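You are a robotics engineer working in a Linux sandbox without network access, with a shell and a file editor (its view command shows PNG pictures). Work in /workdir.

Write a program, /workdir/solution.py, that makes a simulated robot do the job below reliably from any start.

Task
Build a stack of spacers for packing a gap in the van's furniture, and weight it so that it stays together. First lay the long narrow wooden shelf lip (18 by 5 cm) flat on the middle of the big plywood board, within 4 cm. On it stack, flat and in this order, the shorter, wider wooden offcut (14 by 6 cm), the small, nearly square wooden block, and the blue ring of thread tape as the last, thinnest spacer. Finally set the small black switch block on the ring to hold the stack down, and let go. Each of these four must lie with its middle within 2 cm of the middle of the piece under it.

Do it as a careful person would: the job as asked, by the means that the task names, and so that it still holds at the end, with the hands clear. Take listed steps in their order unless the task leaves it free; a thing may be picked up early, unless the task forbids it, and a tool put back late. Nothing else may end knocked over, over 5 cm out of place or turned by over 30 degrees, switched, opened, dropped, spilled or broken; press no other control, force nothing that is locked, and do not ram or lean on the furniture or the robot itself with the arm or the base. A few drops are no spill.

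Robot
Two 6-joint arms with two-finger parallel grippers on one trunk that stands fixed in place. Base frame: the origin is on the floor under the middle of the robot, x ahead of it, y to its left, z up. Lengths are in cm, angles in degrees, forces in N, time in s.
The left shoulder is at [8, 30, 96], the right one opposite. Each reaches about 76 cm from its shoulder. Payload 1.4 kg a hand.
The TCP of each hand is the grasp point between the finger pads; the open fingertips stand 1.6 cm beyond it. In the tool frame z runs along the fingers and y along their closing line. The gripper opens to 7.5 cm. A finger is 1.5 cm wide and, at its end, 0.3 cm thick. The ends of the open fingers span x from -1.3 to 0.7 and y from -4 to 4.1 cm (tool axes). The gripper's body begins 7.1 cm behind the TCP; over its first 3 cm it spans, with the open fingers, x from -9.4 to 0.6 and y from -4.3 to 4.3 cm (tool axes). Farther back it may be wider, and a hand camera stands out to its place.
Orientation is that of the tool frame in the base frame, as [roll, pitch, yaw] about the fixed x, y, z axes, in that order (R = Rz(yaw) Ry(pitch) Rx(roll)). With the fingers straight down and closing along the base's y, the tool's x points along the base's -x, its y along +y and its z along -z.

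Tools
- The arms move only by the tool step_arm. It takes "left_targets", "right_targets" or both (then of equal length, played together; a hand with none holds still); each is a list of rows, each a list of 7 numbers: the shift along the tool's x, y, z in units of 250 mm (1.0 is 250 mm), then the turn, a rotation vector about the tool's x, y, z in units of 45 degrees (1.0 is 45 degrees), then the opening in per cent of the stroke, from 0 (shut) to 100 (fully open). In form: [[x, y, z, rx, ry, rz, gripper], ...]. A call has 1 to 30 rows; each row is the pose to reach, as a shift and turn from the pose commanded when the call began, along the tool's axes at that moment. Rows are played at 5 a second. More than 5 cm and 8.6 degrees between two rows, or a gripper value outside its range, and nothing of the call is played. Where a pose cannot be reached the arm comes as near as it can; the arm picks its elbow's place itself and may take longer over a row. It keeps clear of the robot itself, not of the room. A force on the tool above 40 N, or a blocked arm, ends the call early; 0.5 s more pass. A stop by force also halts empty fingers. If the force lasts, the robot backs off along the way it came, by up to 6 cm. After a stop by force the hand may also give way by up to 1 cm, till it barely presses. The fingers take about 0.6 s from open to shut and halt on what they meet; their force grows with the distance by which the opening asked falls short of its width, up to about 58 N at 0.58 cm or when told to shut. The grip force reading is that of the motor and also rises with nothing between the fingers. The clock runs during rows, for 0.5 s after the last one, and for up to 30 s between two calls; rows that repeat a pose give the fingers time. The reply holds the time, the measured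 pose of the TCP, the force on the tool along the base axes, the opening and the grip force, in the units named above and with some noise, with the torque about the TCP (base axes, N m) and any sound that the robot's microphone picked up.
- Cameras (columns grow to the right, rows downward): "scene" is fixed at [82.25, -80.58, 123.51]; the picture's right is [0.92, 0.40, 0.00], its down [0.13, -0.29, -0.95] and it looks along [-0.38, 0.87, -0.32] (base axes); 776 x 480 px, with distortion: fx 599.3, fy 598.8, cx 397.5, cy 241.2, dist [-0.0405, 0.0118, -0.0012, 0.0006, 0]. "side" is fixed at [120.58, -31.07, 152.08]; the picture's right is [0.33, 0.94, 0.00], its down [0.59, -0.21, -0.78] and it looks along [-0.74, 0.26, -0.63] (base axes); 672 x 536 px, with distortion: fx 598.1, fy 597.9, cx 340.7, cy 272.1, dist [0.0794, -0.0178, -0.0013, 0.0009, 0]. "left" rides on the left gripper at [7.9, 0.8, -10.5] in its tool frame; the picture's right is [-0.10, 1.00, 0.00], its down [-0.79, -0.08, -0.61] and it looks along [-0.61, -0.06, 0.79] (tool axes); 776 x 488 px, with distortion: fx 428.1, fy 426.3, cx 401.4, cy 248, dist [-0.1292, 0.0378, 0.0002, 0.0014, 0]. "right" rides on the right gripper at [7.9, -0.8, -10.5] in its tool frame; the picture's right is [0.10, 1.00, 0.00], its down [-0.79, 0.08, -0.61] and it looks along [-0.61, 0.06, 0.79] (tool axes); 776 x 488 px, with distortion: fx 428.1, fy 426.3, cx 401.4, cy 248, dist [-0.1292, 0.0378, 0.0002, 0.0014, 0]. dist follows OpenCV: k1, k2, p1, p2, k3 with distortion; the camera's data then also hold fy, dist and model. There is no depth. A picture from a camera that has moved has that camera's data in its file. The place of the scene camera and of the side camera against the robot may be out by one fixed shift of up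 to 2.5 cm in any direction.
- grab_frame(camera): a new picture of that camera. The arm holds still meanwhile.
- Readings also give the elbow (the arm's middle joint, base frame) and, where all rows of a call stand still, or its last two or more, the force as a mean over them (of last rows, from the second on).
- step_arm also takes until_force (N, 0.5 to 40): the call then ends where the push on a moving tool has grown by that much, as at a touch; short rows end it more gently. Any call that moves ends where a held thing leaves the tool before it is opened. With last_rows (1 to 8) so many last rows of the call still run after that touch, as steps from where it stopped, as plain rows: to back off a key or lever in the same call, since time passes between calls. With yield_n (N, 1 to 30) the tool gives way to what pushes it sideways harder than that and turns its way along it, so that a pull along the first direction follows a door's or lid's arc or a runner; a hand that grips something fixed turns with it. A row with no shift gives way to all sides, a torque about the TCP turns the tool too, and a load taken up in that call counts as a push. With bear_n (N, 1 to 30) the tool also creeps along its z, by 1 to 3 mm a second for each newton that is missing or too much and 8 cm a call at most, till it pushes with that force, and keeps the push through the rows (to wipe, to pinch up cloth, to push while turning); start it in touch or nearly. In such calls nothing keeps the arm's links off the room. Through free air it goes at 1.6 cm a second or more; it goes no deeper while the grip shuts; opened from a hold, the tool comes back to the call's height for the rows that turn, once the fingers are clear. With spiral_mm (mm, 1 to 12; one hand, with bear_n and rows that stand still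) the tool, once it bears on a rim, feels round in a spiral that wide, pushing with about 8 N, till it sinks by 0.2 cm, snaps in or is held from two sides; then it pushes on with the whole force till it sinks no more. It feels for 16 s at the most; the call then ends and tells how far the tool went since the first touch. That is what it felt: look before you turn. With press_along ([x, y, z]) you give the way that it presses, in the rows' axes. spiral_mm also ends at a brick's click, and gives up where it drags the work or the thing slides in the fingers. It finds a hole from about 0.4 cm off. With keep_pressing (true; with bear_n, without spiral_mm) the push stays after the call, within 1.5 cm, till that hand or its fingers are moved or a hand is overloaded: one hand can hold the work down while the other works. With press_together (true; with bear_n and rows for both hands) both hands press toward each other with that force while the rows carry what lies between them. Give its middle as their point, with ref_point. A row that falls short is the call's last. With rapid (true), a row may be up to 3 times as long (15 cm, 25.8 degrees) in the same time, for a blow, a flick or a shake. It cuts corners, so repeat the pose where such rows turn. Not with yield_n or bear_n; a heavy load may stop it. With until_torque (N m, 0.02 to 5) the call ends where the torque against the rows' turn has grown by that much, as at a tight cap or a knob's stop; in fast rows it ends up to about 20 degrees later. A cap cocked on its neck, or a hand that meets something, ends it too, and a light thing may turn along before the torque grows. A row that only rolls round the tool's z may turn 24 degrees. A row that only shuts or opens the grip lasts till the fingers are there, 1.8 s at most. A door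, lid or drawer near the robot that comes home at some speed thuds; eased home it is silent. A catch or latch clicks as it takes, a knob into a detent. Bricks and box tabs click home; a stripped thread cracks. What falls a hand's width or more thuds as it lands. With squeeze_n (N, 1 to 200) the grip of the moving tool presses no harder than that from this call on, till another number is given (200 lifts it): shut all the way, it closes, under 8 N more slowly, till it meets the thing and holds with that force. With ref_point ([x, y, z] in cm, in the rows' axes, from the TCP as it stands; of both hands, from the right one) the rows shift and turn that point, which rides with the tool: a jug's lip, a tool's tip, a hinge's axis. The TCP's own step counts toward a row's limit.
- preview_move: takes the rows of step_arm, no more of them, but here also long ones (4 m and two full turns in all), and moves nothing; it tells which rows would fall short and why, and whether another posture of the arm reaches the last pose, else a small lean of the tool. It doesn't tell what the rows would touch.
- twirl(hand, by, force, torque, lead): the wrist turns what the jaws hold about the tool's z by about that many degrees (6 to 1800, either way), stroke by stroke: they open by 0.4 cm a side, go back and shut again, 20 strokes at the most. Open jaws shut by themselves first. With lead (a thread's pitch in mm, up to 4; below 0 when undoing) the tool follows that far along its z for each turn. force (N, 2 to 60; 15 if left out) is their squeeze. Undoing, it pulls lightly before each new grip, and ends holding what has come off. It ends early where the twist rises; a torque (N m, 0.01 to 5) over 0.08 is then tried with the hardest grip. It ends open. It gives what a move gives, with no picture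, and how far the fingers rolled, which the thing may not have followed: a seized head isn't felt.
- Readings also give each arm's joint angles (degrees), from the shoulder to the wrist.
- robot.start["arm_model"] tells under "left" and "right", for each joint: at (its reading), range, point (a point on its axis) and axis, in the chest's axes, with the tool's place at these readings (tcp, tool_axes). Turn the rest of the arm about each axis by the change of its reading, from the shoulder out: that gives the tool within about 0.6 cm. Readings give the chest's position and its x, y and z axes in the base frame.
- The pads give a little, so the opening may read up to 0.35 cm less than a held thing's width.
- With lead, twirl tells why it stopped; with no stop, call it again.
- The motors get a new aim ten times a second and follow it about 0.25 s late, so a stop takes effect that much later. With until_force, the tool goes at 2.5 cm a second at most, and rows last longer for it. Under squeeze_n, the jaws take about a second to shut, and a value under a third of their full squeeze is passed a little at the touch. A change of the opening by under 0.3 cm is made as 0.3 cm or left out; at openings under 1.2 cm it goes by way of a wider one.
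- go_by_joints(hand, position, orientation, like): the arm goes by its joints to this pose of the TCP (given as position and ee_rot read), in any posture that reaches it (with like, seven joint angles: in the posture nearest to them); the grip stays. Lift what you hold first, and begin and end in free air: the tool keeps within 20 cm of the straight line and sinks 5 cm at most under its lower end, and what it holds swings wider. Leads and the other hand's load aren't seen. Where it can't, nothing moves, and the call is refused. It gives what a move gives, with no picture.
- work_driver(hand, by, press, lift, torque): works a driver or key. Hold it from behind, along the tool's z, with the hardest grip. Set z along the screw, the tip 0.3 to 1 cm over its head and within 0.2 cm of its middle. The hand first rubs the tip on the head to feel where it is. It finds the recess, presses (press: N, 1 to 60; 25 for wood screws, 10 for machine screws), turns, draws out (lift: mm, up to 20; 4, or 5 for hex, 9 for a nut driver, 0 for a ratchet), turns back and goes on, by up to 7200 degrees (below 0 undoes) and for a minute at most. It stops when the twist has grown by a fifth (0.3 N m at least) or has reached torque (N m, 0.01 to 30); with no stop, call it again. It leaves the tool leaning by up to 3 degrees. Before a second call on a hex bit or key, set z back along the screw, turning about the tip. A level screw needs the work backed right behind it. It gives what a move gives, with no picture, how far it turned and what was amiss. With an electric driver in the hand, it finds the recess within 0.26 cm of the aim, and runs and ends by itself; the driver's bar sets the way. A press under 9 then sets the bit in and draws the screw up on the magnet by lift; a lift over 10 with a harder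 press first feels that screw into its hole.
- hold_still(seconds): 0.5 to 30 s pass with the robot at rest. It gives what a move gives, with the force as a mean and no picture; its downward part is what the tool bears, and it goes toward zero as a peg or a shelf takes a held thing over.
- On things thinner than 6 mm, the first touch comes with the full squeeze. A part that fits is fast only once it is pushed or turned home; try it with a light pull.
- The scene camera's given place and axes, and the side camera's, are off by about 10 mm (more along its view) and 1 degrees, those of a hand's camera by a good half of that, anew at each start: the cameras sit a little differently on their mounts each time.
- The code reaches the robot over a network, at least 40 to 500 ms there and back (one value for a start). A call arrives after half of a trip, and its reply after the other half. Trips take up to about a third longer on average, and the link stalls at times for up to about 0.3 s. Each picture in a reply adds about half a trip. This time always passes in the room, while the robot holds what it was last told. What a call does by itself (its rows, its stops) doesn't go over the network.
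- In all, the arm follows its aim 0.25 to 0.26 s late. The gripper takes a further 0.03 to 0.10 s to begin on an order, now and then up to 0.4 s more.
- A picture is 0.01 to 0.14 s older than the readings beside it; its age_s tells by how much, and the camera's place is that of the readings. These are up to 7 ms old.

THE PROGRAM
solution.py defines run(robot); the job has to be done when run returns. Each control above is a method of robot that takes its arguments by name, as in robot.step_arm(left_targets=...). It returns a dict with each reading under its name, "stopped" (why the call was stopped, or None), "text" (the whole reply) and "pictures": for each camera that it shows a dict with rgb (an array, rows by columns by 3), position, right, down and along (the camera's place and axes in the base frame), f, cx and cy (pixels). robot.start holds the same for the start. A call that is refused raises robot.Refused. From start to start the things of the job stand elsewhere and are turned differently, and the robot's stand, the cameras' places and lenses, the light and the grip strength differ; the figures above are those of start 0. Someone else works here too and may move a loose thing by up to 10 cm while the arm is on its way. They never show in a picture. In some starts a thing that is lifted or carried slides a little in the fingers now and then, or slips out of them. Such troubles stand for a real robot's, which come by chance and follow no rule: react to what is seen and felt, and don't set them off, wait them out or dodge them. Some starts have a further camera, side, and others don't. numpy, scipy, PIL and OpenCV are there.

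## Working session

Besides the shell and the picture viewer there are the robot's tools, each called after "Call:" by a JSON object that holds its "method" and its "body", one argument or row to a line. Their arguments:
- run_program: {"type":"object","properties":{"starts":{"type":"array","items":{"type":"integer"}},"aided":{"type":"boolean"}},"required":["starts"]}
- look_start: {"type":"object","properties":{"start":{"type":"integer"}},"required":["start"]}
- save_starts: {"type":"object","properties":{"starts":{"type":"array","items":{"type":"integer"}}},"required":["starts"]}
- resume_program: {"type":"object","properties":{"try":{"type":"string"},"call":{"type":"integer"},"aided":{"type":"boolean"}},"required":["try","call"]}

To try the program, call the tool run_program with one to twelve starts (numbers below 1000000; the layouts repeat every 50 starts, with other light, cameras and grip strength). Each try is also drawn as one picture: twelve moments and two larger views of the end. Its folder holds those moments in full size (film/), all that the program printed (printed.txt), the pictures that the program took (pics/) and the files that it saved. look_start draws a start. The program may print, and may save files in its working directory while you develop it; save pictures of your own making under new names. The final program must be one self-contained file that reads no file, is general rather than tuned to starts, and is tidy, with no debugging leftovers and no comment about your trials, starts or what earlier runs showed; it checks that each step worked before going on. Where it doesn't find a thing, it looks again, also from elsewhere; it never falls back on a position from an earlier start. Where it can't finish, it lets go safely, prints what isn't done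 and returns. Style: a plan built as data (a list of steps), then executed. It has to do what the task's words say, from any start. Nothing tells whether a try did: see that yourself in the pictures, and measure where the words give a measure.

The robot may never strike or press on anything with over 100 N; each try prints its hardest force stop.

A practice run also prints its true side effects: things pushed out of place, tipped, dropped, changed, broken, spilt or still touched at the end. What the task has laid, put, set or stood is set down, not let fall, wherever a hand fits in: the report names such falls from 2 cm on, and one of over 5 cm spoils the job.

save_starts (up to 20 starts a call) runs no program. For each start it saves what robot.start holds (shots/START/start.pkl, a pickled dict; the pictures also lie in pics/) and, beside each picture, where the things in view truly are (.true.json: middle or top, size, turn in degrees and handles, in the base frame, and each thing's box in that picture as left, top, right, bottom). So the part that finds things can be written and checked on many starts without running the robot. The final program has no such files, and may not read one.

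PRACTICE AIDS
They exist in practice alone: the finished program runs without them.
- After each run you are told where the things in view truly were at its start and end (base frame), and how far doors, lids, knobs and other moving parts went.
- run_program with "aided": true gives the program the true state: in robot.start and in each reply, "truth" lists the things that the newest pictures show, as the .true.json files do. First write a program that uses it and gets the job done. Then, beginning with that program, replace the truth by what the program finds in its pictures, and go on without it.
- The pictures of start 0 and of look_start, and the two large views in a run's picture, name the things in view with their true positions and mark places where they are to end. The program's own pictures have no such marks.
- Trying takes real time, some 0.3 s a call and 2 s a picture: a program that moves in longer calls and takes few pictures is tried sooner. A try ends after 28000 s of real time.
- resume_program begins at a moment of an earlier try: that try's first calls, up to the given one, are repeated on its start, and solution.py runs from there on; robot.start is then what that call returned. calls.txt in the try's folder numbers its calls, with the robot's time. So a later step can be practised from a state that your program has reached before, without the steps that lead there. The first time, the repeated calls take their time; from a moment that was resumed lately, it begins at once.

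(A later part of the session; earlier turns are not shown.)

```bash
cd /workdir && ls && wc -l src/*.py && cat mk.sh build.sh
```

```text
__pycache__
base.py
build.sh
cal1.py
cal10.py
cal2.py
cal3.py
cal4.py
cal5.py
cal6.py
cal7.pkl
cal7.py
cal8.py
cal9.py
chk1.py
det0.py
det1.py
det2.py
det3.py
det4.py
dev.py
dim1.py
e1.py
e2.py
e3.py
ed.py
exp1.py
exp10.py
exp2.py
exp3.py
exp4.py
exp5.py
exp6.py
exp7.py
exp8.py
exp9.py
ez.py
fing.pkl
fr1.py
fs.pkl
fs.py
fv.py
fv2.py
fv3.py
fv4.py
hook.py
hook2.py
hs.pkl
hs.py
j1.py
j10.py
j11.py
j12.py
j13.py
j14.py
j2.py
j3.py
j4.py
j5.py
j6.py
j7.py
j8.py
j9.py
kin.py
lg.py
lib.py
lib_022.py
look1.py
mk.sh
mock.py
mont.py
mv.py
nt.py
os1.pkl
os1.py
os2.py
pics
plan1.py
r0.pkl
r1.pkl
resume.py
rp.py
rs.py
runs
rv.py
rz.py
shots
sm.py
solution.py
src
src_011
src_012
src_020
src_022
st1.pkl
st1.py
st2.py
start0
sw1.py
sw2.py
t1.py
tr.py
v
vis0.py
vis1.py
z1.py
z2.py
z3.py
  177 src/a_geometry.py
  169 src/b_shapes.py
  131 src/c_picture.py
  350 src/d_world.py
  107 src/e_finding.py
  101 src/f_arm.py
  102 src/g_room.py
  189 src/h_plan.py
  440 src/i_work.py
 1766 total
#!/bin/bash
cd /workdir; ./build.sh; cat lib.py hook2.py > solution.py; python3 -m py_compile solution.py
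#!/bin/bash
cd /workdir; cat src/[a-y]_*.py > lib.py
```

```bash
cd /workdir && cat src/f_arm.py
```

```text
# ---------------------------------------------------------------- moving an arm

class Trouble(Exception):
    """A step did not go as planned and has to be thought over."""


@contextmanager
def reported():
    """Tells of a trouble, and goes on."""
    try:
        yield
    except Trouble as trouble:
        print("Trouble:", trouble)


class Arm:
    """Moves one arm by its joints, and makes up for their friction."""
    FRICTION = np.array([0.15, 0.6, 0.45, 0.5, 0.22, 0.18])

    def __init__(self, robot, world, hand):
        self.robot, self.world, self.hand = robot, world, hand
        self.kinematics = world.kinematics[hand]
        self.command, self.aim = read_pose(robot.start, hand), world.joints[hand].copy()
        self.lag = {1: self.FRICTION.copy(), -1: -self.FRICTION}
        self.way = np.zeros(6)
        self.grip = 100.0

    @property
    def joints(self):
        return self.world.joints[self.hand]

    def _play(self, aims, **options):
        for first in range(0, len(aims), 30):
            poses = [self.kinematics.forward(aim) for aim in aims[first:first + 30]]
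            steps = [inverse(self.command) @ pose for pose in poses]
            rows = [[*(step[:3, 3] / 25).tolist(), *(np.degrees(turn_vector(step[:3, :3])) / 45).tolist(), self.grip]
                    for step in steps]
            try:
                reply = self.robot.step_arm(**{self.hand + "_targets": rows}, **options)
            except self.robot.Refused as refusal:
                raise Trouble(f"the {self.hand} arm refused to move: {refusal}") from refusal
            for hand in HANDS:
                self.world.read(hand, reply)
            self.command, self.aim = poses[-1], aims[first:first + 30][-1]
            if reply["stopped"]:
                self.command, self.aim = read_pose(reply, self.hand), self.joints.copy()
                raise Trouble(f"the {self.hand} arm was stopped: {reply['stopped']}")
            if "out of reach" in reply["text"]:      # the robot then goes on from the turn that it has got to
                self.command, self.aim = frame(poses[-1][:3, 3], read_pose(reply, self.hand)[:3, :3]), self.joints.copy()

    def follow(self, path, pace=3.0):
        """Goes through these joint readings, by about so many cm a row."""
        aims, aim, at = [], self.aim, self.joints
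        moved = np.zeros(6, bool)
        for joints in self.kinematics.sample([at, *path], pace)[1:]:
            moving = abs(joints - at) > 0.06
            self.way = np.where(moving, np.sign(joints - at), self.way)
            wanted = np.where(moving, joints + np.where(self.way > 0, self.lag[1], self.lag[-1]), aim)
            wanted = wanted.clip(self.kinematics.range[:, 0] + 0.3, self.kinematics.range[:, 1] - 0.3)
            aims += self.kinematics.sample([aim, wanted], 4.5, 8)[1:]
            aim, at, moved = wanted, np.where(moving, joints, at), moved | moving
        if moved.any():
            self._play(aims + aims[-1:])
            for way, lag in self.lag.items():
                seen = (self.aim - self.joints).clip(way * self.FRICTION - 1.5, way * self.FRICTION + 1.5)
                lag += np.where(moved & (self.way == way), 0.25 * (seen - lag), 0)

    def reach(self, goal):
        joints = self.world.joints_for(self.hand, goal, self.joints)
        if joints is None:
            raise Trouble(f"the {self.hand} arm can't reach there")
        return joints

    def glide(self, goal, pace=1.0):
        """Takes the tool along a straight line."""
        start = self.world.tool(self.hand)
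        count = int(apart(start, goal)[0] / 1.5) + 1
        self.follow([self.reach(between(start, goal, (i + 1) / count)) for i in range(count)], pace)

    def settle(self, goal, within=0.1, tries=4):
        """Corrects till the tool is that near to the goal. Gives what is left, in cm."""
        for _ in range(tries):
            if apart(self.world.tool(self.hand), goal)[0] < within:
                break
            self.glide(goal)
        return apart(self.world.tool(self.hand), goal)[0]

    def trim(self, point, by, joints, axes):
        """Shifts a point that rides with the tool along some axes, by a few joints. The rest stay stuck."""
        _, pivots, ways = self.kinematics.chain(self.joints)
        slope = np.radians(np.cross(ways, point - pivots))[joints][:, axes].T
        goal = self.joints.copy()
        goal[joints] += np.linalg.lstsq(slope, np.asarray(by)[axes], rcond=None)[0].clip(-2.5, 2.5)
        self.follow([goal], 0.15)

    def set_jaws(self, opening, squeeze=200):
        self.grip = float(np.clip(100 * opening / FULL_OPENING, 0, 100))
        self._play([self.aim] * 3, squeeze_n=squeeze)
        return self.world.opening[self.hand]
```

```bash
cd /workdir && cat src/a_geometry.py src/g_room.py
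```

```text
"""Stacks four spacers on the plywood board and weights them with the switch block.

The hand cameras fit edge models of the things and of the fingers. One filter keeps the
things' poses together with each arm's own errors, so the fingers are steered by where
they really are. Lengths are in cm; angles are in degrees unless they are rotation vectors.
"""
from contextlib import contextmanager
from dataclasses import dataclass, replace
from functools import partial
from itertools import product

import cv2
import numpy as np

HANDS = ("left", "right")
SIDE = {"left": 1, "right": -1}
OTHER = {"left": "right", "right": "left"}
BENCH_Z = 90.0
UP = np.array([0.0, 0.0, 1.0])


# ---------------------------------------------------------------- geometry

def turn(vector):
    return cv2.Rodrigues(np.asarray(vector, float))[0]


def turn_vector(rotation):
    skew = (rotation - rotation.T)[[2, 0, 1], [1, 2, 0]] / 2
    sine, cosine = np.linalg.norm(skew), (np.trace(rotation) - 1) / 2
    if cosine < -0.9:
        return cv2.Rodrigues(np.ascontiguousarray(rotation))[0].ravel()
    return skew * (np.arctan2(sine, cosine) / sine if sine > 1e-12 else 1.0)


def frame(position=(0, 0, 0), rotation=None):
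    pose = np.eye(4)
    pose[:3, 3] = position
    if rotation is not None:
        left, _, right = np.linalg.svd(rotation)
        pose[:3, :3] = left @ right
    return pose


def nudge(six):
    """The frame of a shift and a rotation vector."""
    pose = np.eye(4)
    pose[:3, 3], pose[:3, :3] = six[:3], turn(six[3:])
    return pose


def inverse(pose):
    back = np.eye(4)
    back[:3, :3] = pose[:3, :3].T
    back[:3, 3] = -back[:3, :3] @ pose[:3, 3]
    return back


def apply(pose, points):
    return np.asarray(points) @ pose[:3, :3].T + pose[:3, 3]


def shifted(pose, by):
    return frame(by) @ pose


def flat(x, y, z, yaw):
    return nudge([x, y, z, 0, 0, np.radians(yaw)])


def yaw_of(pose):
    return bearing(pose[:, 0])


def lean_of(pose):
    return np.degrees(np.arccos(np.clip(pose[2, 2], -1, 1)))


def wrap(angle, period=360):
    return (angle + period / 2) % period - period / 2


def ahead(heading):
    return np.array([np.cos(np.radians(heading)), np.sin(np.radians(heading)), 0.0])


def bearing(vector):
    return np.degrees(np.arctan2(vector[1], vector[0]))


def tool_frame(position, heading, tilt):
    """Jaws level, fingers tilted from straight down toward the heading, camera behind them."""
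    sine, cosine = np.sin(np.radians(tilt)), np.cos(np.radians(tilt))
    x, z = -cosine * ahead(heading) - sine * UP, sine * ahead(heading) - cosine * UP
    return frame(position, np.column_stack([x, np.cross(z, x), z]))


def apart(a, b):
    """The distance and the angle between two poses."""
    angle = np.linalg.norm(turn_vector(a[:3, :3].T @ b[:3, :3]))
    return np.linalg.norm(a[:3, 3] - b[:3, 3]), np.degrees(angle)


def between(a, b, share):
    pose = a @ nudge(np.r_[0, 0, 0, share * turn_vector(a[:3, :3].T @ b[:3, :3])])
    pose[:3, 3] = a[:3, 3] + share * (b[:3, 3] - a[:3, 3])
    return pose


def read_pose(reply, hand):
    roll, pitch, yaw = np.radians(reply[hand + "_ee_rot"])
    return frame(reply[hand + "_position"], turn([0, 0, yaw]) @ turn([0, pitch, 0]) @ turn([roll, 0, 0]))


class Kinematics:
    """An arm's six joints, from the model that the robot gives."""

    def __init__(self, start, hand):
        model, chest = start["arm_model"][hand], np.array(start["chest position"])
        self.used = np.linalg.norm(model["axis"], axis=1) > 0.5
        self.at, self.range, self.points, axes = (
            np.array(model[key], float)[self.used] for key in ("at", "range", "point", "axis"))
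        self.points += chest
        self.axes = axes / np.linalg.norm(axes, axis=1)[:, None]
        self.tool = frame(chest + model["tcp"], np.array(model["tool_axes"]).T)

    def chain(self, joints):
        """The tool's pose, a point on each joint's axis, and the axes."""
        pose, points, axes = np.eye(4), np.empty((6, 3)), np.empty((6, 3))
        for i, angle in enumerate(np.radians(joints - self.at)):
            points[i], axes[i] = apply(pose, self.points[i]), pose[:3, :3] @ self.axes[i]
            link = np.eye(4)
            link[:3, :3] = turn(self.axes[i] * angle)
            link[:3, 3] = self.points[i] - link[:3, :3] @ self.points[i]
            pose = pose @ link
        return pose @ self.tool, points, axes

    def forward(self, joints):
        return self.chain(joints)[0]

    def solve(self, goal, seed, margin=1.0):
        """The joints that reach the goal, or None."""
        joints, last = np.array(seed, float), np.inf
        for count in range(40):
            pose, points, axes = self.chain(joints)
            error = np.r_[goal[:3, 3] - pose[:3, 3], 20 * turn_vector(goal[:3, :3] @ pose[:3, :3].T)]
            size = np.linalg.norm(error)
            if size < 0.005:
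                return joints
            if count > 8 and size > 0.97 * last:
                break
            slope = np.vstack([np.cross(axes, pose[:3, 3] - points).T, 20 * axes.T])
            step = np.degrees(np.linalg.solve(slope.T @ slope + min(size, 2) * np.eye(6), slope.T @ error))
            step *= min(1, 30 / abs(step).max())
            joints = np.clip(joints + step, self.range[:, 0] + margin, self.range[:, 1] - margin)
            last = size
        return None

    def sample(self, path, cm, degrees=None):
        """A path of joint readings, cut into steps of the tool no longer than these."""
        samples = [path[0]]
        for a, b in zip(path, path[1:]):
            distance, angle = apart(self.forward(a), self.forward(b))
            if distance > cm or angle > (degrees or 2.2 * cm):
                count = int(max(distance / cm, angle / (degrees or 2.2 * cm))) + 1
                samples += self.sample(list(np.linspace(a, b, count + 1)), cm, degrees)[1:]
            else:
                samples.append(b)
        return samples

    def loads(self, joints):
        """About how hard the arm's own weight turns each joint, in units of 3 N m."""
        pose, points, axes = self.chain(joints)
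        masses = [(2, 0.9, points[2]), (3, 0.7, points[3]), (4, 0.4, points[4]),
                  (6, 1.0, apply(pose, [-4, 0, -11]))]
        return np.array([sum(mass * np.cross(place - points[i], -UP) @ axes[i]
                             for last, mass, place in masses if i < last) for i in range(6)]) / 30


# ---------------------------------------------------------------- room to move

LEAST_ROOM, TRAVEL_ROOM = 0.15, 1.6
LEAST_BEND = 24      # the elbow's reading, some way short of the stretched arm


class Room:
    """Tells where a hand can be, given the bench and the things that are known."""

    def __init__(self, world, hand, opening=None, without=None):
        self.world, self.hand, self.kinematics = world, hand, world.kinematics[hand]
        self.shoulder = self.kinematics.points[0]
        opening = world.opening[hand] if opening is None else opening
        fingers = np.vstack([finger_points(FINGER_BULK, opening, side) for side in (1, -1)])
        self.balls = np.vstack([np.c_[fingers, np.zeros(len(fingers))], HAND_BULK * [1, SIDE[hand], 1, 1]])
        self.obstacles = [(np.eye(4), world.bench())]
        self.obstacles += [(inverse(world.pose(name)), SHAPES[name].bulk)
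                           for name in world.anchor if name != without and world.holder[name] != hand]

    def _distances(self, points):
        return np.min([prism.distance(apply(back, points)) for back, prism in self.obstacles], axis=0)

    def of_hand(self, tool):
        return (self._distances(apply(tool, self.balls[:, :3])) - self.balls[:, 3]).min()

    def tightness(self, tool):
        """The cost of a pose that leaves the camera or the gripper's body little room."""
        balls = self.balls[-len(HAND_BULK):]
        return max(0, 1.2 - (self._distances(apply(tool, balls[:, :3])) - balls[:, 3]).min())

    def of_thing(self, name, pose):
        rim = SHAPES[name].rim
        return self._distances(apply(pose, np.vstack([rim, rim[::3] * 0.4, rim + SHAPES[name].top * UP]))).min()

    def at(self, tool):
        """The room round the hand and what it holds."""
        load = self.world.held_by(self.hand)
        return min(self.of_hand(tool), self.of_thing(load, tool @ self.world.local(load)) if load else np.inf)

    def of_arms(self, joints):
        """The room between this arm and the other."""
        own, other = self.world.bulk(self.hand, joints), self.world.bulk(OTHER[self.hand])
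        return (np.linalg.norm(own[:, None, :3] - other[:, :3], axis=2) - own[:, 3:] - other[:, 3]).min()

    def outward(self, point):
        """The heading from the shoulder to a point."""
        return bearing(np.asarray(point)[:2] - self.shoulder[:2])

    def posture(self, tool, margin=3):
        """The joints for a pose that is within reach with some degrees to spare, or None."""
        wrist = apply(tool, [0, 0, -16.65])
        if np.linalg.norm(wrist - self.kinematics.points[1]) > 60:
            return None
        seed = UPRIGHT + [-SIDE[self.hand] * self.outward(wrist), 0, 0, -30, 0, 0]
        joints = self.world.joints_for(self.hand, tool, seed, margin)
        return joints if joints is not None and joints[2] >= LEAST_BEND + 2 * margin else None

    def _raised(self, joints, z):
        """The same tool pose at a greater height, drawn in as far as the arm needs."""
        tool = self.world.tool(self.hand, joints=joints)
        if tool[2, 3] >= z:
            return joints
        for inward in (0, 2, 4, 7, 10, 14):
            raised = self.posture(shifted(tool, (z - tool[2, 3]) * UP - inward * ahead(self.outward(tool[:3, 3]))))
            if raised is not None:
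                return raised
        return joints

    def is_free(self, path, wanted=TRAVEL_ROOM):
        """Whether the room along a path is as wanted, or near its ends as much as these allow."""
        path = self.kinematics.sample(path, 1.0)
        tools = np.array([self.world.tool(self.hand, joints=joints) for joints in path])
        rooms = np.array([self.at(tool) for tool in tools])
        if min(self.of_arms(joints) for joints in path[::-3]) < min(self.of_arms(path[0]) - 0.5, 1):
            return False
        allowed = [rooms[end] + 0.25 * np.linalg.norm(tools[:, :3, 3] - tools[end, :3, 3], axis=1) for end in (0, -1)]
        return (rooms > np.minimum(np.minimum(*allowed), wanted) - 0.15).all()

    def route(self, goal, lift=0.0):
        """Joint readings that lead to the goal over whatever is in the way."""
        start = self.world.joints[self.hand]
        heights = sorted(self.world.tool(self.hand, joints=joints)[2, 3] for joints in (start, goal))
        for z in [heights[0] + lift, *(heights[1] + rise for rise in (0, 2, 4, 7, 11, 16))]:
            path = [self._raised(start, z), self._raised(goal, z), goal]
            if z >= heights[0] + lift and self.is_free([start, *path]):
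                return path
        raise Trouble(f"the {self.hand} arm has no free way")

    def way_out(self, length=4.5):
        """The pose a short, straight way off that takes the hand most surely clear."""
        tool, best = self.world.tool(self.hand), None
        back = -ahead(bearing(tool[:, 2] - tool[:, 0]))
        for rank, slope in enumerate((None, 60, 90, 20, 0)):
            way = -tool[:3, 2] if slope is None else back * np.cos(np.radians(slope)) + UP * np.sin(np.radians(slope))
            if self.world.joints_for(self.hand, shifted(tool, length * way), self.world.joints[self.hand]) is not None:
                rooms = [self.at(shifted(tool, share * length * way)) for share in np.linspace(0.15, 1, 7)]
                score = 3 * min(min(rooms), 0.3) + min(rooms[-1], 1.0) - 0.1 * rank
                if best is None or score > best[0]:
                    best = score, shifted(tool, length * way)
        return tool if best is None else best[1]
```

```bash
cd /workdir && cat src/h_plan.py
```

```text
# ---------------------------------------------------------------- choosing grips and places

TILTS = (28, 34, 39, 43, 46, 49, 52, 55, 58, 61, 65)
SLANTS = (0, 12, -12, 24, -24, 36, -36, 48, -48, 60, -60)     # of the fingers' heading against the arm's
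HOVER, APPROACH, EASY_REACH = 2.2, 7.5, 60.5


@dataclass
class Grip:
    hand: str
    tool: np.ndarray     # the tool's pose in the thing's axes
    cost: float


@dataclass
class Spot:
    """Where a piece's middle is to come to lie, and on what; None is the bench."""
    point: np.ndarray
    under: str = None
    cost: float = 0.0
    rise: float = 0.0    # how far over the point the piece meets the leaning ring


def grip_frame(shape, direction, short, tilt):
    """The tool with its tips just over the thing's underside, so far short of its middle."""
    sine, cosine = np.sin(np.radians(tilt)), np.cos(np.radians(tilt))
    tips = 0.3 if shape.body.high < 2.5 else 0.8
    position = UP * (tips + 0.5 * sine + 1.6 * cosine) - ahead(direction) * (1.6 * sine - 0.5 * cosine - 0.3 + short)
    return tool_frame(position, direction, tilt)


def strain(joints):
    """The cost of an arm that is nearly stretched, or of a wrist that is bent far sideways."""
    return max(0, 46 - joints[2]) / 10 + ((joints[4] - 90) / 45) ** 2


def grips(world, name, pose):
    """The ways to take hold of a thing that lies in this pose, each still to be checked."""
    shape, found = SHAPES[name], []
    for hand in HANDS:
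        outward = bearing(pose[:3, 3] - world.kinematics[hand].points[0]) - yaw_of(pose)
        for direction in (0, 90, 180, 270) if shape.period else [outward + slant for slant in SLANTS[:7]]:
            width, length = shape.span(ahead(direction + 90)), shape.span(ahead(direction))
            if width < FULL_OPENING - 0.4 and abs(wrap(direction - outward)) < 100:
                shorts = np.arange(0, length / 2 - 1.2, max(length / 8, 1.0) - 0.01) if shape.body.tone == "wood" else [0]
                found += [Grip(hand, grip_frame(shape, direction, short, tilt),
                               abs(tilt - 42) / 25 + max(tilt - 56, 0) / 4 + 4 * short / length + 3 * (width > 6.5))
                          for short, tilt in product(shorts, TILTS)]
    return sorted(found, key=lambda grip: grip.cost)


def awkwardness(world, name, pose, under):
    """The cost of a piece that overhangs what is under it, or that crowds the things on the bench."""
    rim, cost = apply(pose, SHAPES[name].rim), 0.0
    if under:
        points = apply(inverse(world.pose(under)), rim) * [1, 1, 0] + 0.5 * UP
        cost += 1.5 * (SHAPES[under].body.distance(points) > 0.6).mean()
    elif rim[:, 0].min() < world.bench_edge + 2:
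        return np.inf
    for other in set(world.anchor) - {name, under, "board" if under else None}:
        if not world.holder[other] and world.pose(other)[2, 3] < BENCH_Z + 1:
            points = apply(inverse(world.pose(other)), rim) * [1, 1, 0] + 0.5 * UP
            cost += 0.8 * max(0, 2.5 - SHAPES[other].body.distance(points).min())
    return cost


def best_goal(world, name, hand, tool, spots, limit=np.inf):
    """For a piece that is held with the tool so: the cheapest pose on one of the spots, and its cost."""
    room, best = Room(world, hand, without=name, opening=FULL_OPENING), (None, limit)
    least_room, margin = (-0.4, 1) if world.holder[name] else (LEAST_ROOM, 4)
    for spot, slant in product(spots, SLANTS):
        if spot.cost + (slant / 75) ** 2 >= best[1]:
            continue
        goal = flat(*spot.point, room.outward(spot.point) + slant - bearing(tool[:, 2] - tool[:, 0]))
        cost = spot.cost + awkwardness(world, name, goal, spot.under)
        if cost >= best[1] or room.of_hand(goal @ tool) < least_room \
                or room.of_thing(name, shifted(goal, (1 + 1.5 * spot.rise) * UP)) < 0.7:
            continue
        joints = room.posture(shifted(goal @ tool, (HOVER + spot.rise) * UP), margin)
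        if joints is not None:
            cost += strain(joints) + room.tightness(goal @ tool) + 10 * max(0, 0.1 - room.of_hand(goal @ tool))
            best = (goal, cost) if cost < best[1] else best
    return best


def best_grip(world, name, spots, failed=()):
    """The cheapest grip with which a thing can be both taken and laid on one of the spots, and its cost."""
    pose, best = world.pose(name), (None, np.inf)
    rooms = {hand: Room(world, hand, opening=FULL_OPENING) for hand in HANDS}
    for grip in grips(world, name, pose):
        if grip.cost >= best[1]:
            break
        room, tool = rooms[grip.hand], pose @ grip.tool
        if min(room.of_hand(tool @ frame([0, 0, -back])) for back in (0, 1.5, 3, 5)) < LEAST_ROOM:
            continue
        joints = room.posture(tool)
        if joints is not None and room.posture(tool @ frame([0, 0, -APPROACH]), margin=5) is not None:
            cost = grip.cost + strain(joints) + room.tightness(tool)
            cost += sum(other.hand == grip.hand and apart(other.tool, grip.tool)[1] < 7 for other in failed)
            goal, more = best_goal(world, name, grip.hand, grip.tool, spots, best[1] - cost)
            if goal is not None:
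                best = grip, cost + more
    return best


def in_middle(world, under, slack):
    """The middle of a thing's top; where that is at the end of the arms' reach, a point up to slack nearer."""
    middle = world.middle(under)
    reach = min(np.linalg.norm((middle - arm.points[0])[:2]) for arm in world.kinematics.values())
    nearer = np.clip(reach - EASY_REACH, 0, slack)
    return [Spot(middle - way * ahead(bearing(middle)), under, way - nearer) for way in sorted({nearer, slack})]


# A nut stands out of the block, all but as wide as the ring's hole, so that even a centred ring hardly balances
# on it. Set a little aside, the ring leans a known way, and the switch block's weight then holds it flat.
RING_ASIDE, RING_LEAN, RING_RISE = np.array([0, 0.6, 0]), 18, 0.7


def ring_aside(world):
    return (world.pose("ring")[:3, 3] - world.middle("block")) * [1, 1, 0]


def rock_ring(world, headroom=RING_RISE):
    """Expects the ring on the nut to lean as far as the room over it allows."""
    aside, lean = ring_aside(world), np.radians(RING_LEAN) * np.clip(headroom / RING_RISE, 0, 1)
    hinge = frame(world.middle("block") + aside / 2, turn(lean * ahead(bearing(aside) + 90)))
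    world.put("ring", hinge @ frame(aside / 2), ROCKED)


def on_nut(world, under):
    return [Spot(world.middle(under) + RING_ASIDE, under)]


def against_lean(world, under):
    """On the ring, over that side of the nut which bears it."""
    aside = ring_aside(world)
    back = np.clip(1.25 - np.linalg.norm(aside), 0.1, 0.6) * ahead(bearing(aside))
    return [Spot(world.middle("block") - back + SHAPES[under].top * UP, "block", rise=RING_RISE)]


def spots_on_bench(world, name):
    """Free places along the bench's front, where a piece is easy to take again."""
    x, y = world.bench_edge + 4 + SHAPES[name].span(ahead(0)) / 2, world.pose(name)[1, 3]
    return [Spot(np.array([x, across, BENCH_Z]), None, abs(across - y) / 30 + abs(across) / 30) for across in range(-32, 33, 4)]


def pulls(world, name):
    """Ways to hook a side of a thing and draw it in: the hook's place, and the thing's poses on the way."""
    shape, pose = SHAPES[name], world.pose(name)
    for direction, travel in product((0, 90, 180, 270), (4, 6, 8)):
        out, along = ahead(direction), ahead(direction + 90)
        depth, length = shape.span(out), shape.span(along)
        for lever in (0, length / 2 - 2, 2 - length / 2) if length > 10 else (0,):
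            # Pushed off its middle, a sliding thing turns about a point on the other side.
            pivot = -(length ** 2 + depth ** 2) / 12 / (lever or 1e-3)
            angle = np.degrees(travel / (lever - pivot))
            swings = [frame(pivot * along) @ flat(0, 0, 0, share * angle) @ frame(-pivot * along)
                      for share in np.linspace(0, 1, 5)]
            yield out * depth / 2 + lever * along, out, [pose @ swing for swing in swings]


def hook_path(room, hook, out, poses, tilt):
    """The poses of the shut fingers that come down behind the hook's place and follow it, or None."""
    heading, (sine, cosine) = room.outward(apply(poses[0], hook)), ahead(tilt)[[1, 0]]
    if (poses[0][:3, :3] @ out) @ ahead(heading) < 0.6:
        return None
    offset = UP * (0.6 + 0.5 * sine + 1.6 * cosine) + ahead(heading) * (1.3 * np.tan(np.radians(tilt + 8)) - 1.6 * sine + 0.5 * cosine)
    path = [tool_frame(apply(pose, hook) + offset, heading, tilt) for pose in poses]
    path = [shifted(path[0], 1.3 * ahead(heading) + height * UP) for height in (3.5, 0)] + path
    return path if all(room.of_hand(tool) > LEAST_ROOM and room.posture(tool) is not None for tool in path) else None


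def best_pull(world, name, spots):
    """The hand and the path that best draw a thing to where it can be taken, or None."""
    saved, best = world.save(), (None, np.inf)
    for hand, (hook, out, poses) in product(HANDS, list(pulls(world, name))):
        room = Room(world, hand, opening=0, without=name)
        if any(room.of_thing(name, shifted(pose, UP)) < min(0.9, room.of_thing(name, shifted(poses[0], UP))) for pose in poses):
            continue
        path = next(filter(None, (hook_path(room, hook, out, poses, tilt) for tilt in (36, 42, 46, 50))), None)
        if path and poses[-1][0, 3] > world.bench_edge + 6:
            world.put(name, poses[-1], LAID)
            cost = min(best_grip(world, name, spots)[1], np.linalg.norm(poses[-1][:3, 3] - room.shoulder))
            cost += apart(path[2], path[-1])[0] / 8
            world.restore(saved)
            best = ((hand, path), cost) if cost < best[1] else best
    return best[0]
```

```bash
cd /workdir && cat src/i_work.py
```

```text
# ---------------------------------------------------------------- the work

# Joint readings from which a hand's camera sees the bench from above.
LOOKOUTS = ([55, 7, 58, 84, 130, -112], [5, -5, 67, 83, 106, -112], [22, 21, 39, 83, 63, 107],
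            [-16, -5, 78, 70, 55, 97], [34, 20, 45, 72, 100, -108])
SHOULDER, WRIST = [1], [3, 4]      # the joints that make the last, fine moves
CUBE = np.array(list(product((-0.8, 0.8), repeat=3)))


def home(hand):
    return tool_frame([37, 36 * SIDE[hand], 105], 0, 15)


class Eyes:
    """Keeps the world up to date by the hands' cameras."""

    def __init__(self, robot, world):
        self.robot, self.world = robot, world
        self.seated, self.edges = set(), []
        self.doubted = set()      # things that a picture did not show where they were last seen
        self.alarms = []          # each such thing and its place

    def knows(self, *names):
        return all(name in self.world.anchor and name not in self.doubted for name in names)

    def need(self, *names):
        for name in names:
            if not self.knows(name):
                raise Trouble(f"the {SHAPES[name].title} is no longer where it was")

    def _picture(self, hand):
        """A new picture, with the robot's own parts left out."""
        world, other = self.world, OTHER[hand]
        picture = Picture(self.robot.grab_frame(camera=hand)["pictures"][hand])
        if hand not in self.seated and world.opening[hand] > FULL_OPENING - 0.2:
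            saved = world.save()
            if world.observe(picture, hand, ["fingers"], trust=3)["fingers"].share > 0.9:
                self.seated.add(hand)
            else:
                world.restore(saved)
        picture.hide_fingers(world.seat(hand), world.opening[hand], 6 if hand in self.seated else 12)
        to_camera = inverse(world.camera(hand))
        for side, blade in product((1, -1), (FINGER_BULK[:, 2] > -2, FINGER_BULK[:, 2] < -1.5)):
            points = finger_points(FINGER_BULK[blade], world.opening[other], side)
            picture.hide(apply(to_camera @ world.tool(other), points))
        for *middle, radius in world.bulk(other)[1:]:
            picture.hide(apply(to_camera, middle) + radius * CUBE)
        return picture

    def look(self, hand, watch=(), seek=False):
        """Fits the world to a new picture. The watched things may have moved; lost ones are sought if asked."""
        world, picture = self.world, self._picture(hand)
        load = world.held_by(hand)
        if load:
            world.loosen(load, CREPT)
            self._refit(picture, hand, load, [SAGGED, PIVOTED, SLID])
        lying = sorted((name for name in world.anchor if not world.holder[name]), key=lambda name: -world.pose(name)[2, 3])
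        saved, firm = world.save(), [name for name in lying if name not in watch and self.knows(name)]
        poor = [name for name, fit in world.observe(picture, hand, firm).items() if fit.due > 6 and fit.share < 0.6]
        if poor:
            world.restore(saved)
            world.observe(picture, hand, [name for name in firm if name not in poor])
        for name in lying:
            if name not in firm or name in poor:
                self._check(picture, hand, name, strictly=name in watch or seek)
                if seek and name in self.doubted:
                    self._seek(picture, hand, name)
        if seek:
            self.edges += filter(None, [bench_edge(picture, world.camera(hand))])
            world.bench_edge = np.median(self.edges) if self.edges else world.bench_edge
            for name in SHAPES:
                if name not in world.anchor:
                    self._seek(picture, hand, name)
        note("look", self, hand, picture)

    def _check(self, picture, hand, name, strictly):
        """Follows a thing that lies about where it lay, or else comes to doubt it."""
        world, saved = self.world, self.world.save()
        may_tip = world.pose(name)[2, 3] > BENCH_Z + 0.2 and (SHAPES[name].body.tone != "wood" or name in self.doubted)
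        fit = self._refit(picture, hand, name, [NUDGED, TIPPED] if may_tip else [NUDGED])
        false_alarms = sum(other == name and apart(pose, world.pose(name))[0] < 1.5 for other, pose in self.alarms)
        if fit.convinces(name):
            self.doubted.discard(name)
        elif name in self.doubted or fit.share < (0.6 - 0.15 * false_alarms if strictly else 0.8):
            world.restore(saved)
            if strictly and fit.due > 6 and world.uppermost(name) == name and name not in self.doubted:
                self.doubted.add(name)
                self.alarms.append((name, world.pose(name)))

    def _refit(self, picture, hand, name, doubts):
        """Fits a thing as it was known, and as if it had moved, in ever less likely ways. Keeps and gives the best fit."""
        world, saved = self.world, self.world.save()
        first = world.observe(picture, hand, [name])[name]
        note("refit", self, name, None, first)
        best = first.due - first.met, first, world.save()
        for rank, doubt in enumerate(doubts):
            handicap = (1 + 0.05 * first.due) * (1 + 0.4 * rank)
            if first.due >= 6 and best[0] > handicap:
                world.restore(saved)
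                world.loosen(name, doubt)
                fit = world.observe(picture, hand, [name])[name]
                note("refit", self, name, doubt, fit)
                missed = handicap + (fit.due + max(fit.due, first.due)) / 2 - fit.met
                if missed < best[0] and (world.holder[name] or fit.share > 0.72):
                    best = missed, fit, world.save()
        world.restore(best[2] if best[1].share > 0.55 else saved)
        return best[1]

    def _seek(self, picture, hand, name):
        """Looks for a thing on the bench and on the other things."""
        world, saved = self.world, self.world.save()
        world.forget(name)
        levels = [None, *(other for other in world.anchor if self.knows(other) and not world.holder[other])]
        if any(find(world, hand, picture, name, under, self.doubted) for under in levels):
            self.doubted.discard(name)
        else:
            world.restore(saved)


class Worker:
    """Takes, lays and draws things in, and checks each of these as it goes."""

    def __init__(self, robot):
        self.world = World(robot.start)
        self.eyes = Eyes(robot, self.world)
        self.arms = {hand: Arm(robot, self.world, hand) for hand in HANDS}
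        self.width = {}
        self.tried = {name: [] for name in SHAPES}

    # ---- moving

    def start(self):
        """Brings both hands up from in front of the bench, and looks round."""
        for hand, arm in self.arms.items():
            arm.glide(shifted(self.world.tool(hand), 9 * UP), 3)
            arm.follow([arm.reach(home(hand))], 4)
            self.eyes.look(hand)
        self.survey([], least=2)

    def survey(self, names, least=0):
        """Looks from above, from one place after another, till these things are known."""
        lookouts = [(np.array(joints, float), hand) for joints, hand in product(LOOKOUTS, HANDS)]
        for count, (joints, hand) in enumerate(lookouts):
            if count >= least and self.eyes.knows(*names):
                return
            if not self.world.held_by(hand):
                self.park(OTHER[hand])
                if Room(self.world, hand).of_arms(joints) > 4:
                    self.go(hand, joints)
                    self.eyes.look(hand, seek=True)
        if not self.eyes.knows(*names):
            raise Trouble("I can't find the " + " or the ".join(SHAPES[name].title for name in names if not self.eyes.knows(name)))

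    def park(self, hand):
        """Takes an empty hand out of the way."""
        if not self.world.held_by(hand) and apart(self.world.tool(hand), home(hand))[0] > 5:
            self.go(hand, Room(self.world, hand).posture(home(hand)))

    def go(self, hand, joints, lift=0.0):
        if joints is None:
            raise Trouble(f"the {hand} arm can't reach there")
        for waypoint in Room(self.world, hand).route(joints, lift):
            self.arms[hand].follow([waypoint], 2.0 if self.world.held_by(hand) else 3.5)
            self.check_hold(hand)

    def back_off(self, hand):
        self.arms[hand].glide(Room(self.world, hand).way_out())

    def check_hold(self, hand):
        load = self.world.held_by(hand)
        if load and self.world.opening[hand] < self.width[hand] - 0.8:
            self.world.forget(load)
            raise Trouble(f"the {SHAPES[load].title} has slipped out of the fingers")

    def recover(self):
        """After a trouble: learns what the hands still hold, and takes them clear."""
        for hand, arm in self.arms.items():
            with reported():
                if self.world.held_by(hand):
                    arm.set_jaws(0, SHAPES[self.world.held_by(hand)].squeeze)
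                    self.check_hold(hand)
            with reported():
                if Room(self.world, hand).at(self.world.tool(hand)) < TRAVEL_ROOM:
                    self.back_off(hand)
                if not self.world.held_by(hand) and arm.grip < 100:
                    arm.set_jaws(FULL_OPENING)

    def finish(self):
        """Sets down whatever is still held, and takes both hands clear."""
        for hand, arm in self.arms.items():
            load = self.world.held_by(hand)
            with reported():
                if load:
                    self.lay(load, spots_on_bench(self.world, load), aim=1.0)
            with reported():
                if self.world.held_by(hand):
                    drop = Room(self.world, hand).at(self.world.tool(hand))
                    arm.glide(shifted(self.world.tool(hand), -drop * UP), 0.5)
                    self.release(hand, self.world.pose(load))
        for hand in HANDS:
            with reported():
                self.park(hand)

    # ---- handling

    def _line_up(self, name, grip):
        """Brings the open fingers round a thing in stages, with a look at each."""
        world, hand, title = self.world, grip.hand, SHAPES[name].title
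        planned, play = world.pose(name), (FULL_OPENING - SHAPES[name].span(grip.tool[:, 1])) / 2
        stages = [(APPROACH, [2, 2, 2]), (3.2, [0.35, min(0.35, play / 2), 0.35]), (0, [0.25, 0.3, 0.25])]

        def tool(stage):
            return world.pose(name) @ grip.tool @ frame([0, 0, -stages[stage][0]])

        self.park(OTHER[hand])
        self.go(hand, Room(world, hand).posture(tool(0), margin=1))
        stage = 0
        for count in range(16):
            self.eyes.look(hand, watch=[name])
            self.eyes.need(name)
            if np.greater(apart(planned, world.pose(name)), (2, 12)).any():
                raise Trouble(f"the {title} has been moved")
            error, (back, allowed) = inverse(tool(stage)) @ world.tool(hand), stages[stage]
            note("lineup", self, name, back, error)
            if (abs(error[:3, 3]) < allowed).all() and apart(error, np.eye(4))[1] < 2.5 + back:
                if not back:
                    return
                stage += 1
            elif not back and error[2, 3] < -0.9:      # a finger has come down on the thing
                stage -= 1
            self.arms[hand].settle(tool(stage), within=0.12, tries=2 + count // 5)
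        raise Trouble(f"the fingers don't get round the {title}")

    def take(self, name, grip):
        world, hand, arm, shape = self.world, grip.hand, self.arms[grip.hand], SHAPES[name]
        width = shape.span(grip.tool[:, 1])
        self._line_up(name, grip)
        arm.set_jaws(0, squeeze=10)
        self.width[hand] = arm.set_jaws(0, shape.squeeze)
        note("gripped", self, name, hand, width)
        if not width - 0.5 < self.width[hand] < width + 0.25:
            arm.set_jaws(FULL_OPENING)
            self.eyes.doubted.add(name)
            raise Trouble(f"the fingers missed the {shape.title}")
        # The pads have lined the thing up across the jaws; along them it lies as it did.
        miss = inverse(world.tool(hand)) @ world.pose(name) @ grip.tool
        miss = nudge(np.r_[miss[:3, 3], turn_vector(miss[:3, :3])] * [1, 0, 1, 0, 1, 0])
        world.put(name, world.tool(hand) @ miss @ inverse(grip.tool), GRIPPED, holder=hand)
        arm.glide(shifted(world.tool(hand), 1.5 * UP - 0.3 * ahead(bearing(world.tool(hand)[:, 2]))))
        self.back_off(hand)
        self.check_hold(hand)
        self.eyes.look(hand)

    def lay(self, name, spots, aim):
        """Sets the held piece down on the best of the spots, no more than aim off. Gives whether one is in reach."""
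        world, hand = self.world, self.world.holder[name]
        planned = best_goal(world, name, hand, inverse(world.local(name)), spots)[0]
        if planned is None:
            return False
        under, rise = spots[0].under, spots[0].rise
        support, first = ([under, "ring"] if rise else [under], world.middle(under)) if under else ([], None)

        def goal():
            return shifted(planned, world.middle(under) - first) if under else planned

        def tool(height):
            return shifted(goal(), (rise + height) * UP) @ inverse(world.local(name))

        def look():
            self.check_hold(hand)
            if rise:
                rock_ring(world, world.pose(name)[2, 3] - goal()[2, 3])
            self.eyes.look(hand, watch=support)
            self.eyes.need(*support)
            if apart(goal(), planned)[0] > 2:
                raise Trouble(f"the place for the {SHAPES[name].title} has been moved")
            note("error", self, name, True, world.pose(name)[:3, 3] - goal()[:3, 3])

        self.park(OTHER[hand])
        self.go(hand, Room(world, hand).posture(tool(HOVER), margin=0.5), lift=2.5)
        for height in (HOVER, 0.7):
            for count in range(4):
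                if height < HOVER or count:
                    self.arms[hand].settle(tool(height), within=0.15, tries=2)
                look()
                if apart(world.tool(hand), tool(height))[0] < 0.45 * height and lean_of(world.pose(name)) < 1 + height:
                    break
            if apart(world.tool(hand), tool(height))[0] > 1:
                raise Trouble(f"the {SHAPES[name].title} doesn't come over its place")
        self._ease_down(name, goal, look, aim, rise)
        self.release(hand, flat(*world.pose(name)[:2, 3], goal()[2, 3], yaw_of(world.pose(name))))
        if (name, under) == ("ring", "block"):
            rock_ring(world)
        self.eyes.look(hand, watch=[*support, name])
        return True

    def _ease_down(self, name, goal, look, aim, rise):
        """Centres the held piece by the wrist and lowers it by the shoulder, till a look finds it in place."""
        world, arm, seen = self.world, self.arms[self.world.holder[name]], True
        for patience in np.linspace(0, 1, 50):      # the longer it takes, the less is asked
            pose = world.pose(name)
            off = pose[:3, 3] - goal()[:3, 3]
            gap = off[2] - 0.6 * (pose[2, 3] - apply(pose, SHAPES[name].rim)[:, 2].min())
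            free = gap - rise
            centred = np.linalg.norm(off[:2]) < aim * (1 + patience) * (1 if free > 0.15 else 1.4)
            level, down = lean_of(pose) < 2 + 3 * patience, gap < 0.08 + 0.5 * patience
            note("error", self, name, False, off)
            if centred and level and not seen and (down or free > 0.3):
                look()
                seen = True
                continue
            if centred and level and down:
                return
            if not level or not centred and np.linalg.norm(off[:2]) > 0.4:
                arm.glide(shifted(goal(), (rise + 0.5) * UP) @ inverse(world.local(name)))
            elif centred:
                arm.trim(pose[:3, 3], -(gap + 0.05) * UP, SHOULDER, [2])
            elif free < 0.15:
                arm.trim(pose[:3, 3], (0.4 - free) * UP, SHOULDER, [2])
            else:
                arm.trim(pose[:3, 3], -off, WRIST, [0, 1])
            seen = False
            self.check_hold(arm.hand)
        raise Trouble(f"the {SHAPES[name].title} doesn't come to its place")

    def release(self, hand, pose):
        """Lets go of a piece that then lies in about this pose, and takes the hand off it."""
        name, arm = self.world.held_by(hand), self.arms[hand]
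        note("release", self, name, hand)
        self.world.put(name, pose, LAID)
        arm.set_jaws(self.width[hand] + 0.6)
        arm.set_jaws(FULL_OPENING)
        self.back_off(hand)

    def pull(self, name, hand, path):
        world, arm, planned = self.world, self.arms[hand], self.world.pose(name)
        self.park(OTHER[hand])
        self.go(hand, Room(world, hand).posture(shifted(path[0], 3 * UP - 7 * ahead(bearing(path[0][:, 2])))))
        self.eyes.look(hand, watch=[name])
        self.eyes.need(name)
        if np.greater(apart(planned, world.pose(name)), (0.8, 5)).any():
            raise Trouble(f"the {SHAPES[name].title} has been moved")
        arm.set_jaws(0, squeeze=10)
        arm.glide(shifted(path[0], UP), 2)
        arm.settle(path[0], within=0.3)
        arm.settle(path[1], within=0.25)
        world.forget(name)
        arm.follow([arm.reach(tool) for tool in path[2:]], 0.6)
        arm.glide(shifted(path[-1], 3.5 * UP + ahead(bearing(path[-1][:, 2]))))
        arm.set_jaws(FULL_OPENING)


# ---------------------------------------------------------------- the plan

FLAT = 6


@dataclass
class Step:
    piece: str
    under: str
    spots: object        # gives the places for the piece
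    within: float        # how far its middle may lie from that of the thing under it
    aim: float           # how exactly it is set down
    lean: float = FLAT   # how far it may lean until the stack is weighted


PLAN = [
    Step("lip", "board", partial(in_middle, slack=2.2), within=3.4, aim=0.3),
    Step("offcut", "lip", partial(in_middle, slack=0.6), within=1.7, aim=0.25),
    Step("block", "offcut", partial(in_middle, slack=0.6), within=1.7, aim=0.25),
    Step("ring", "block", on_nut, within=1.4, aim=0.17, lean=25),
    Step("switch", "ring", against_lean, within=1.8, aim=0.25),
]
MOST_ROUNDS, MOST_REPEATS = 45, 4


def is_done(eyes, step):
    world = eyes.world
    if not eyes.knows(step.piece, step.under) or world.holder[step.piece] or world.holder[step.under]:
        return False
    off = world.pose(step.piece)[:3, 3] - world.middle(step.under)
    return np.linalg.norm(off[:2]) < step.within and abs(off[2]) < 0.4 \
        and lean_of(world.pose(step.piece)) < step.lean and lean_of(world.pose(step.under)) < FLAT


def advance(worker, step):
    """Does the next thing that this step needs."""
    world = worker.world
    load = next(filter(None, map(world.held_by, HANDS)), None)
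    if not worker.eyes.knows(step.piece, step.under):
        return worker.survey([step.piece, step.under])
    spots = step.spots(world, step.under)
    in_the_way = [name for name in map(world.uppermost, (step.piece, step.under)) if name not in (step.piece, step.under)]
    if load:
        if not (load == step.piece and not in_the_way and worker.lay(load, spots, step.aim)) \
                and not worker.lay(load, spots_on_bench(world, load), 1.0):
            raise Trouble(f"there is no place for the {SHAPES[load].title}")
        return None
    name = in_the_way[0] if in_the_way else step.piece
    if not worker.eyes.knows(name):
        return worker.survey([name])
    grip = best_grip(world, name, spots, worker.tried[name])[0] if name == step.piece else None
    if not grip and world.pose(name)[2, 3] < BENCH_Z + 0.3:
        pull = best_pull(world, name, spots)
        if pull:
            return worker.pull(name, *pull)
    grip = grip or best_grip(world, name, spots_on_bench(world, name), worker.tried[name])[0]
    if not grip:
        world.forget(name)
        raise Trouble(f"the {SHAPES[name].title} is out of reach")
    worker.tried[name].append(grip)
    note("grip", worker, name, grip)
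    return worker.take(name, grip)


def run(robot):
    worker, troubles = Worker(robot), []
    with reported():
        worker.start()
    for _ in range(MOST_ROUNDS):
        step = next((step for step in PLAN if not is_done(worker.eyes, step)), None)
        if step is None or troubles and troubles.count(troubles[-1]) >= MOST_REPEATS:
            break
        try:
            advance(worker, step)
        except Trouble as trouble:
            print("Trouble:", trouble)
            troubles.append(str(trouble))
            worker.recover()
    worker.finish()
    for step in PLAN:
        if not is_done(worker.eyes, replace(step, lean=FLAT)):
            print(f"Not done: the {SHAPES[step.piece].title} on the {SHAPES[step.under].title}")


def note(*args):
    pass
```

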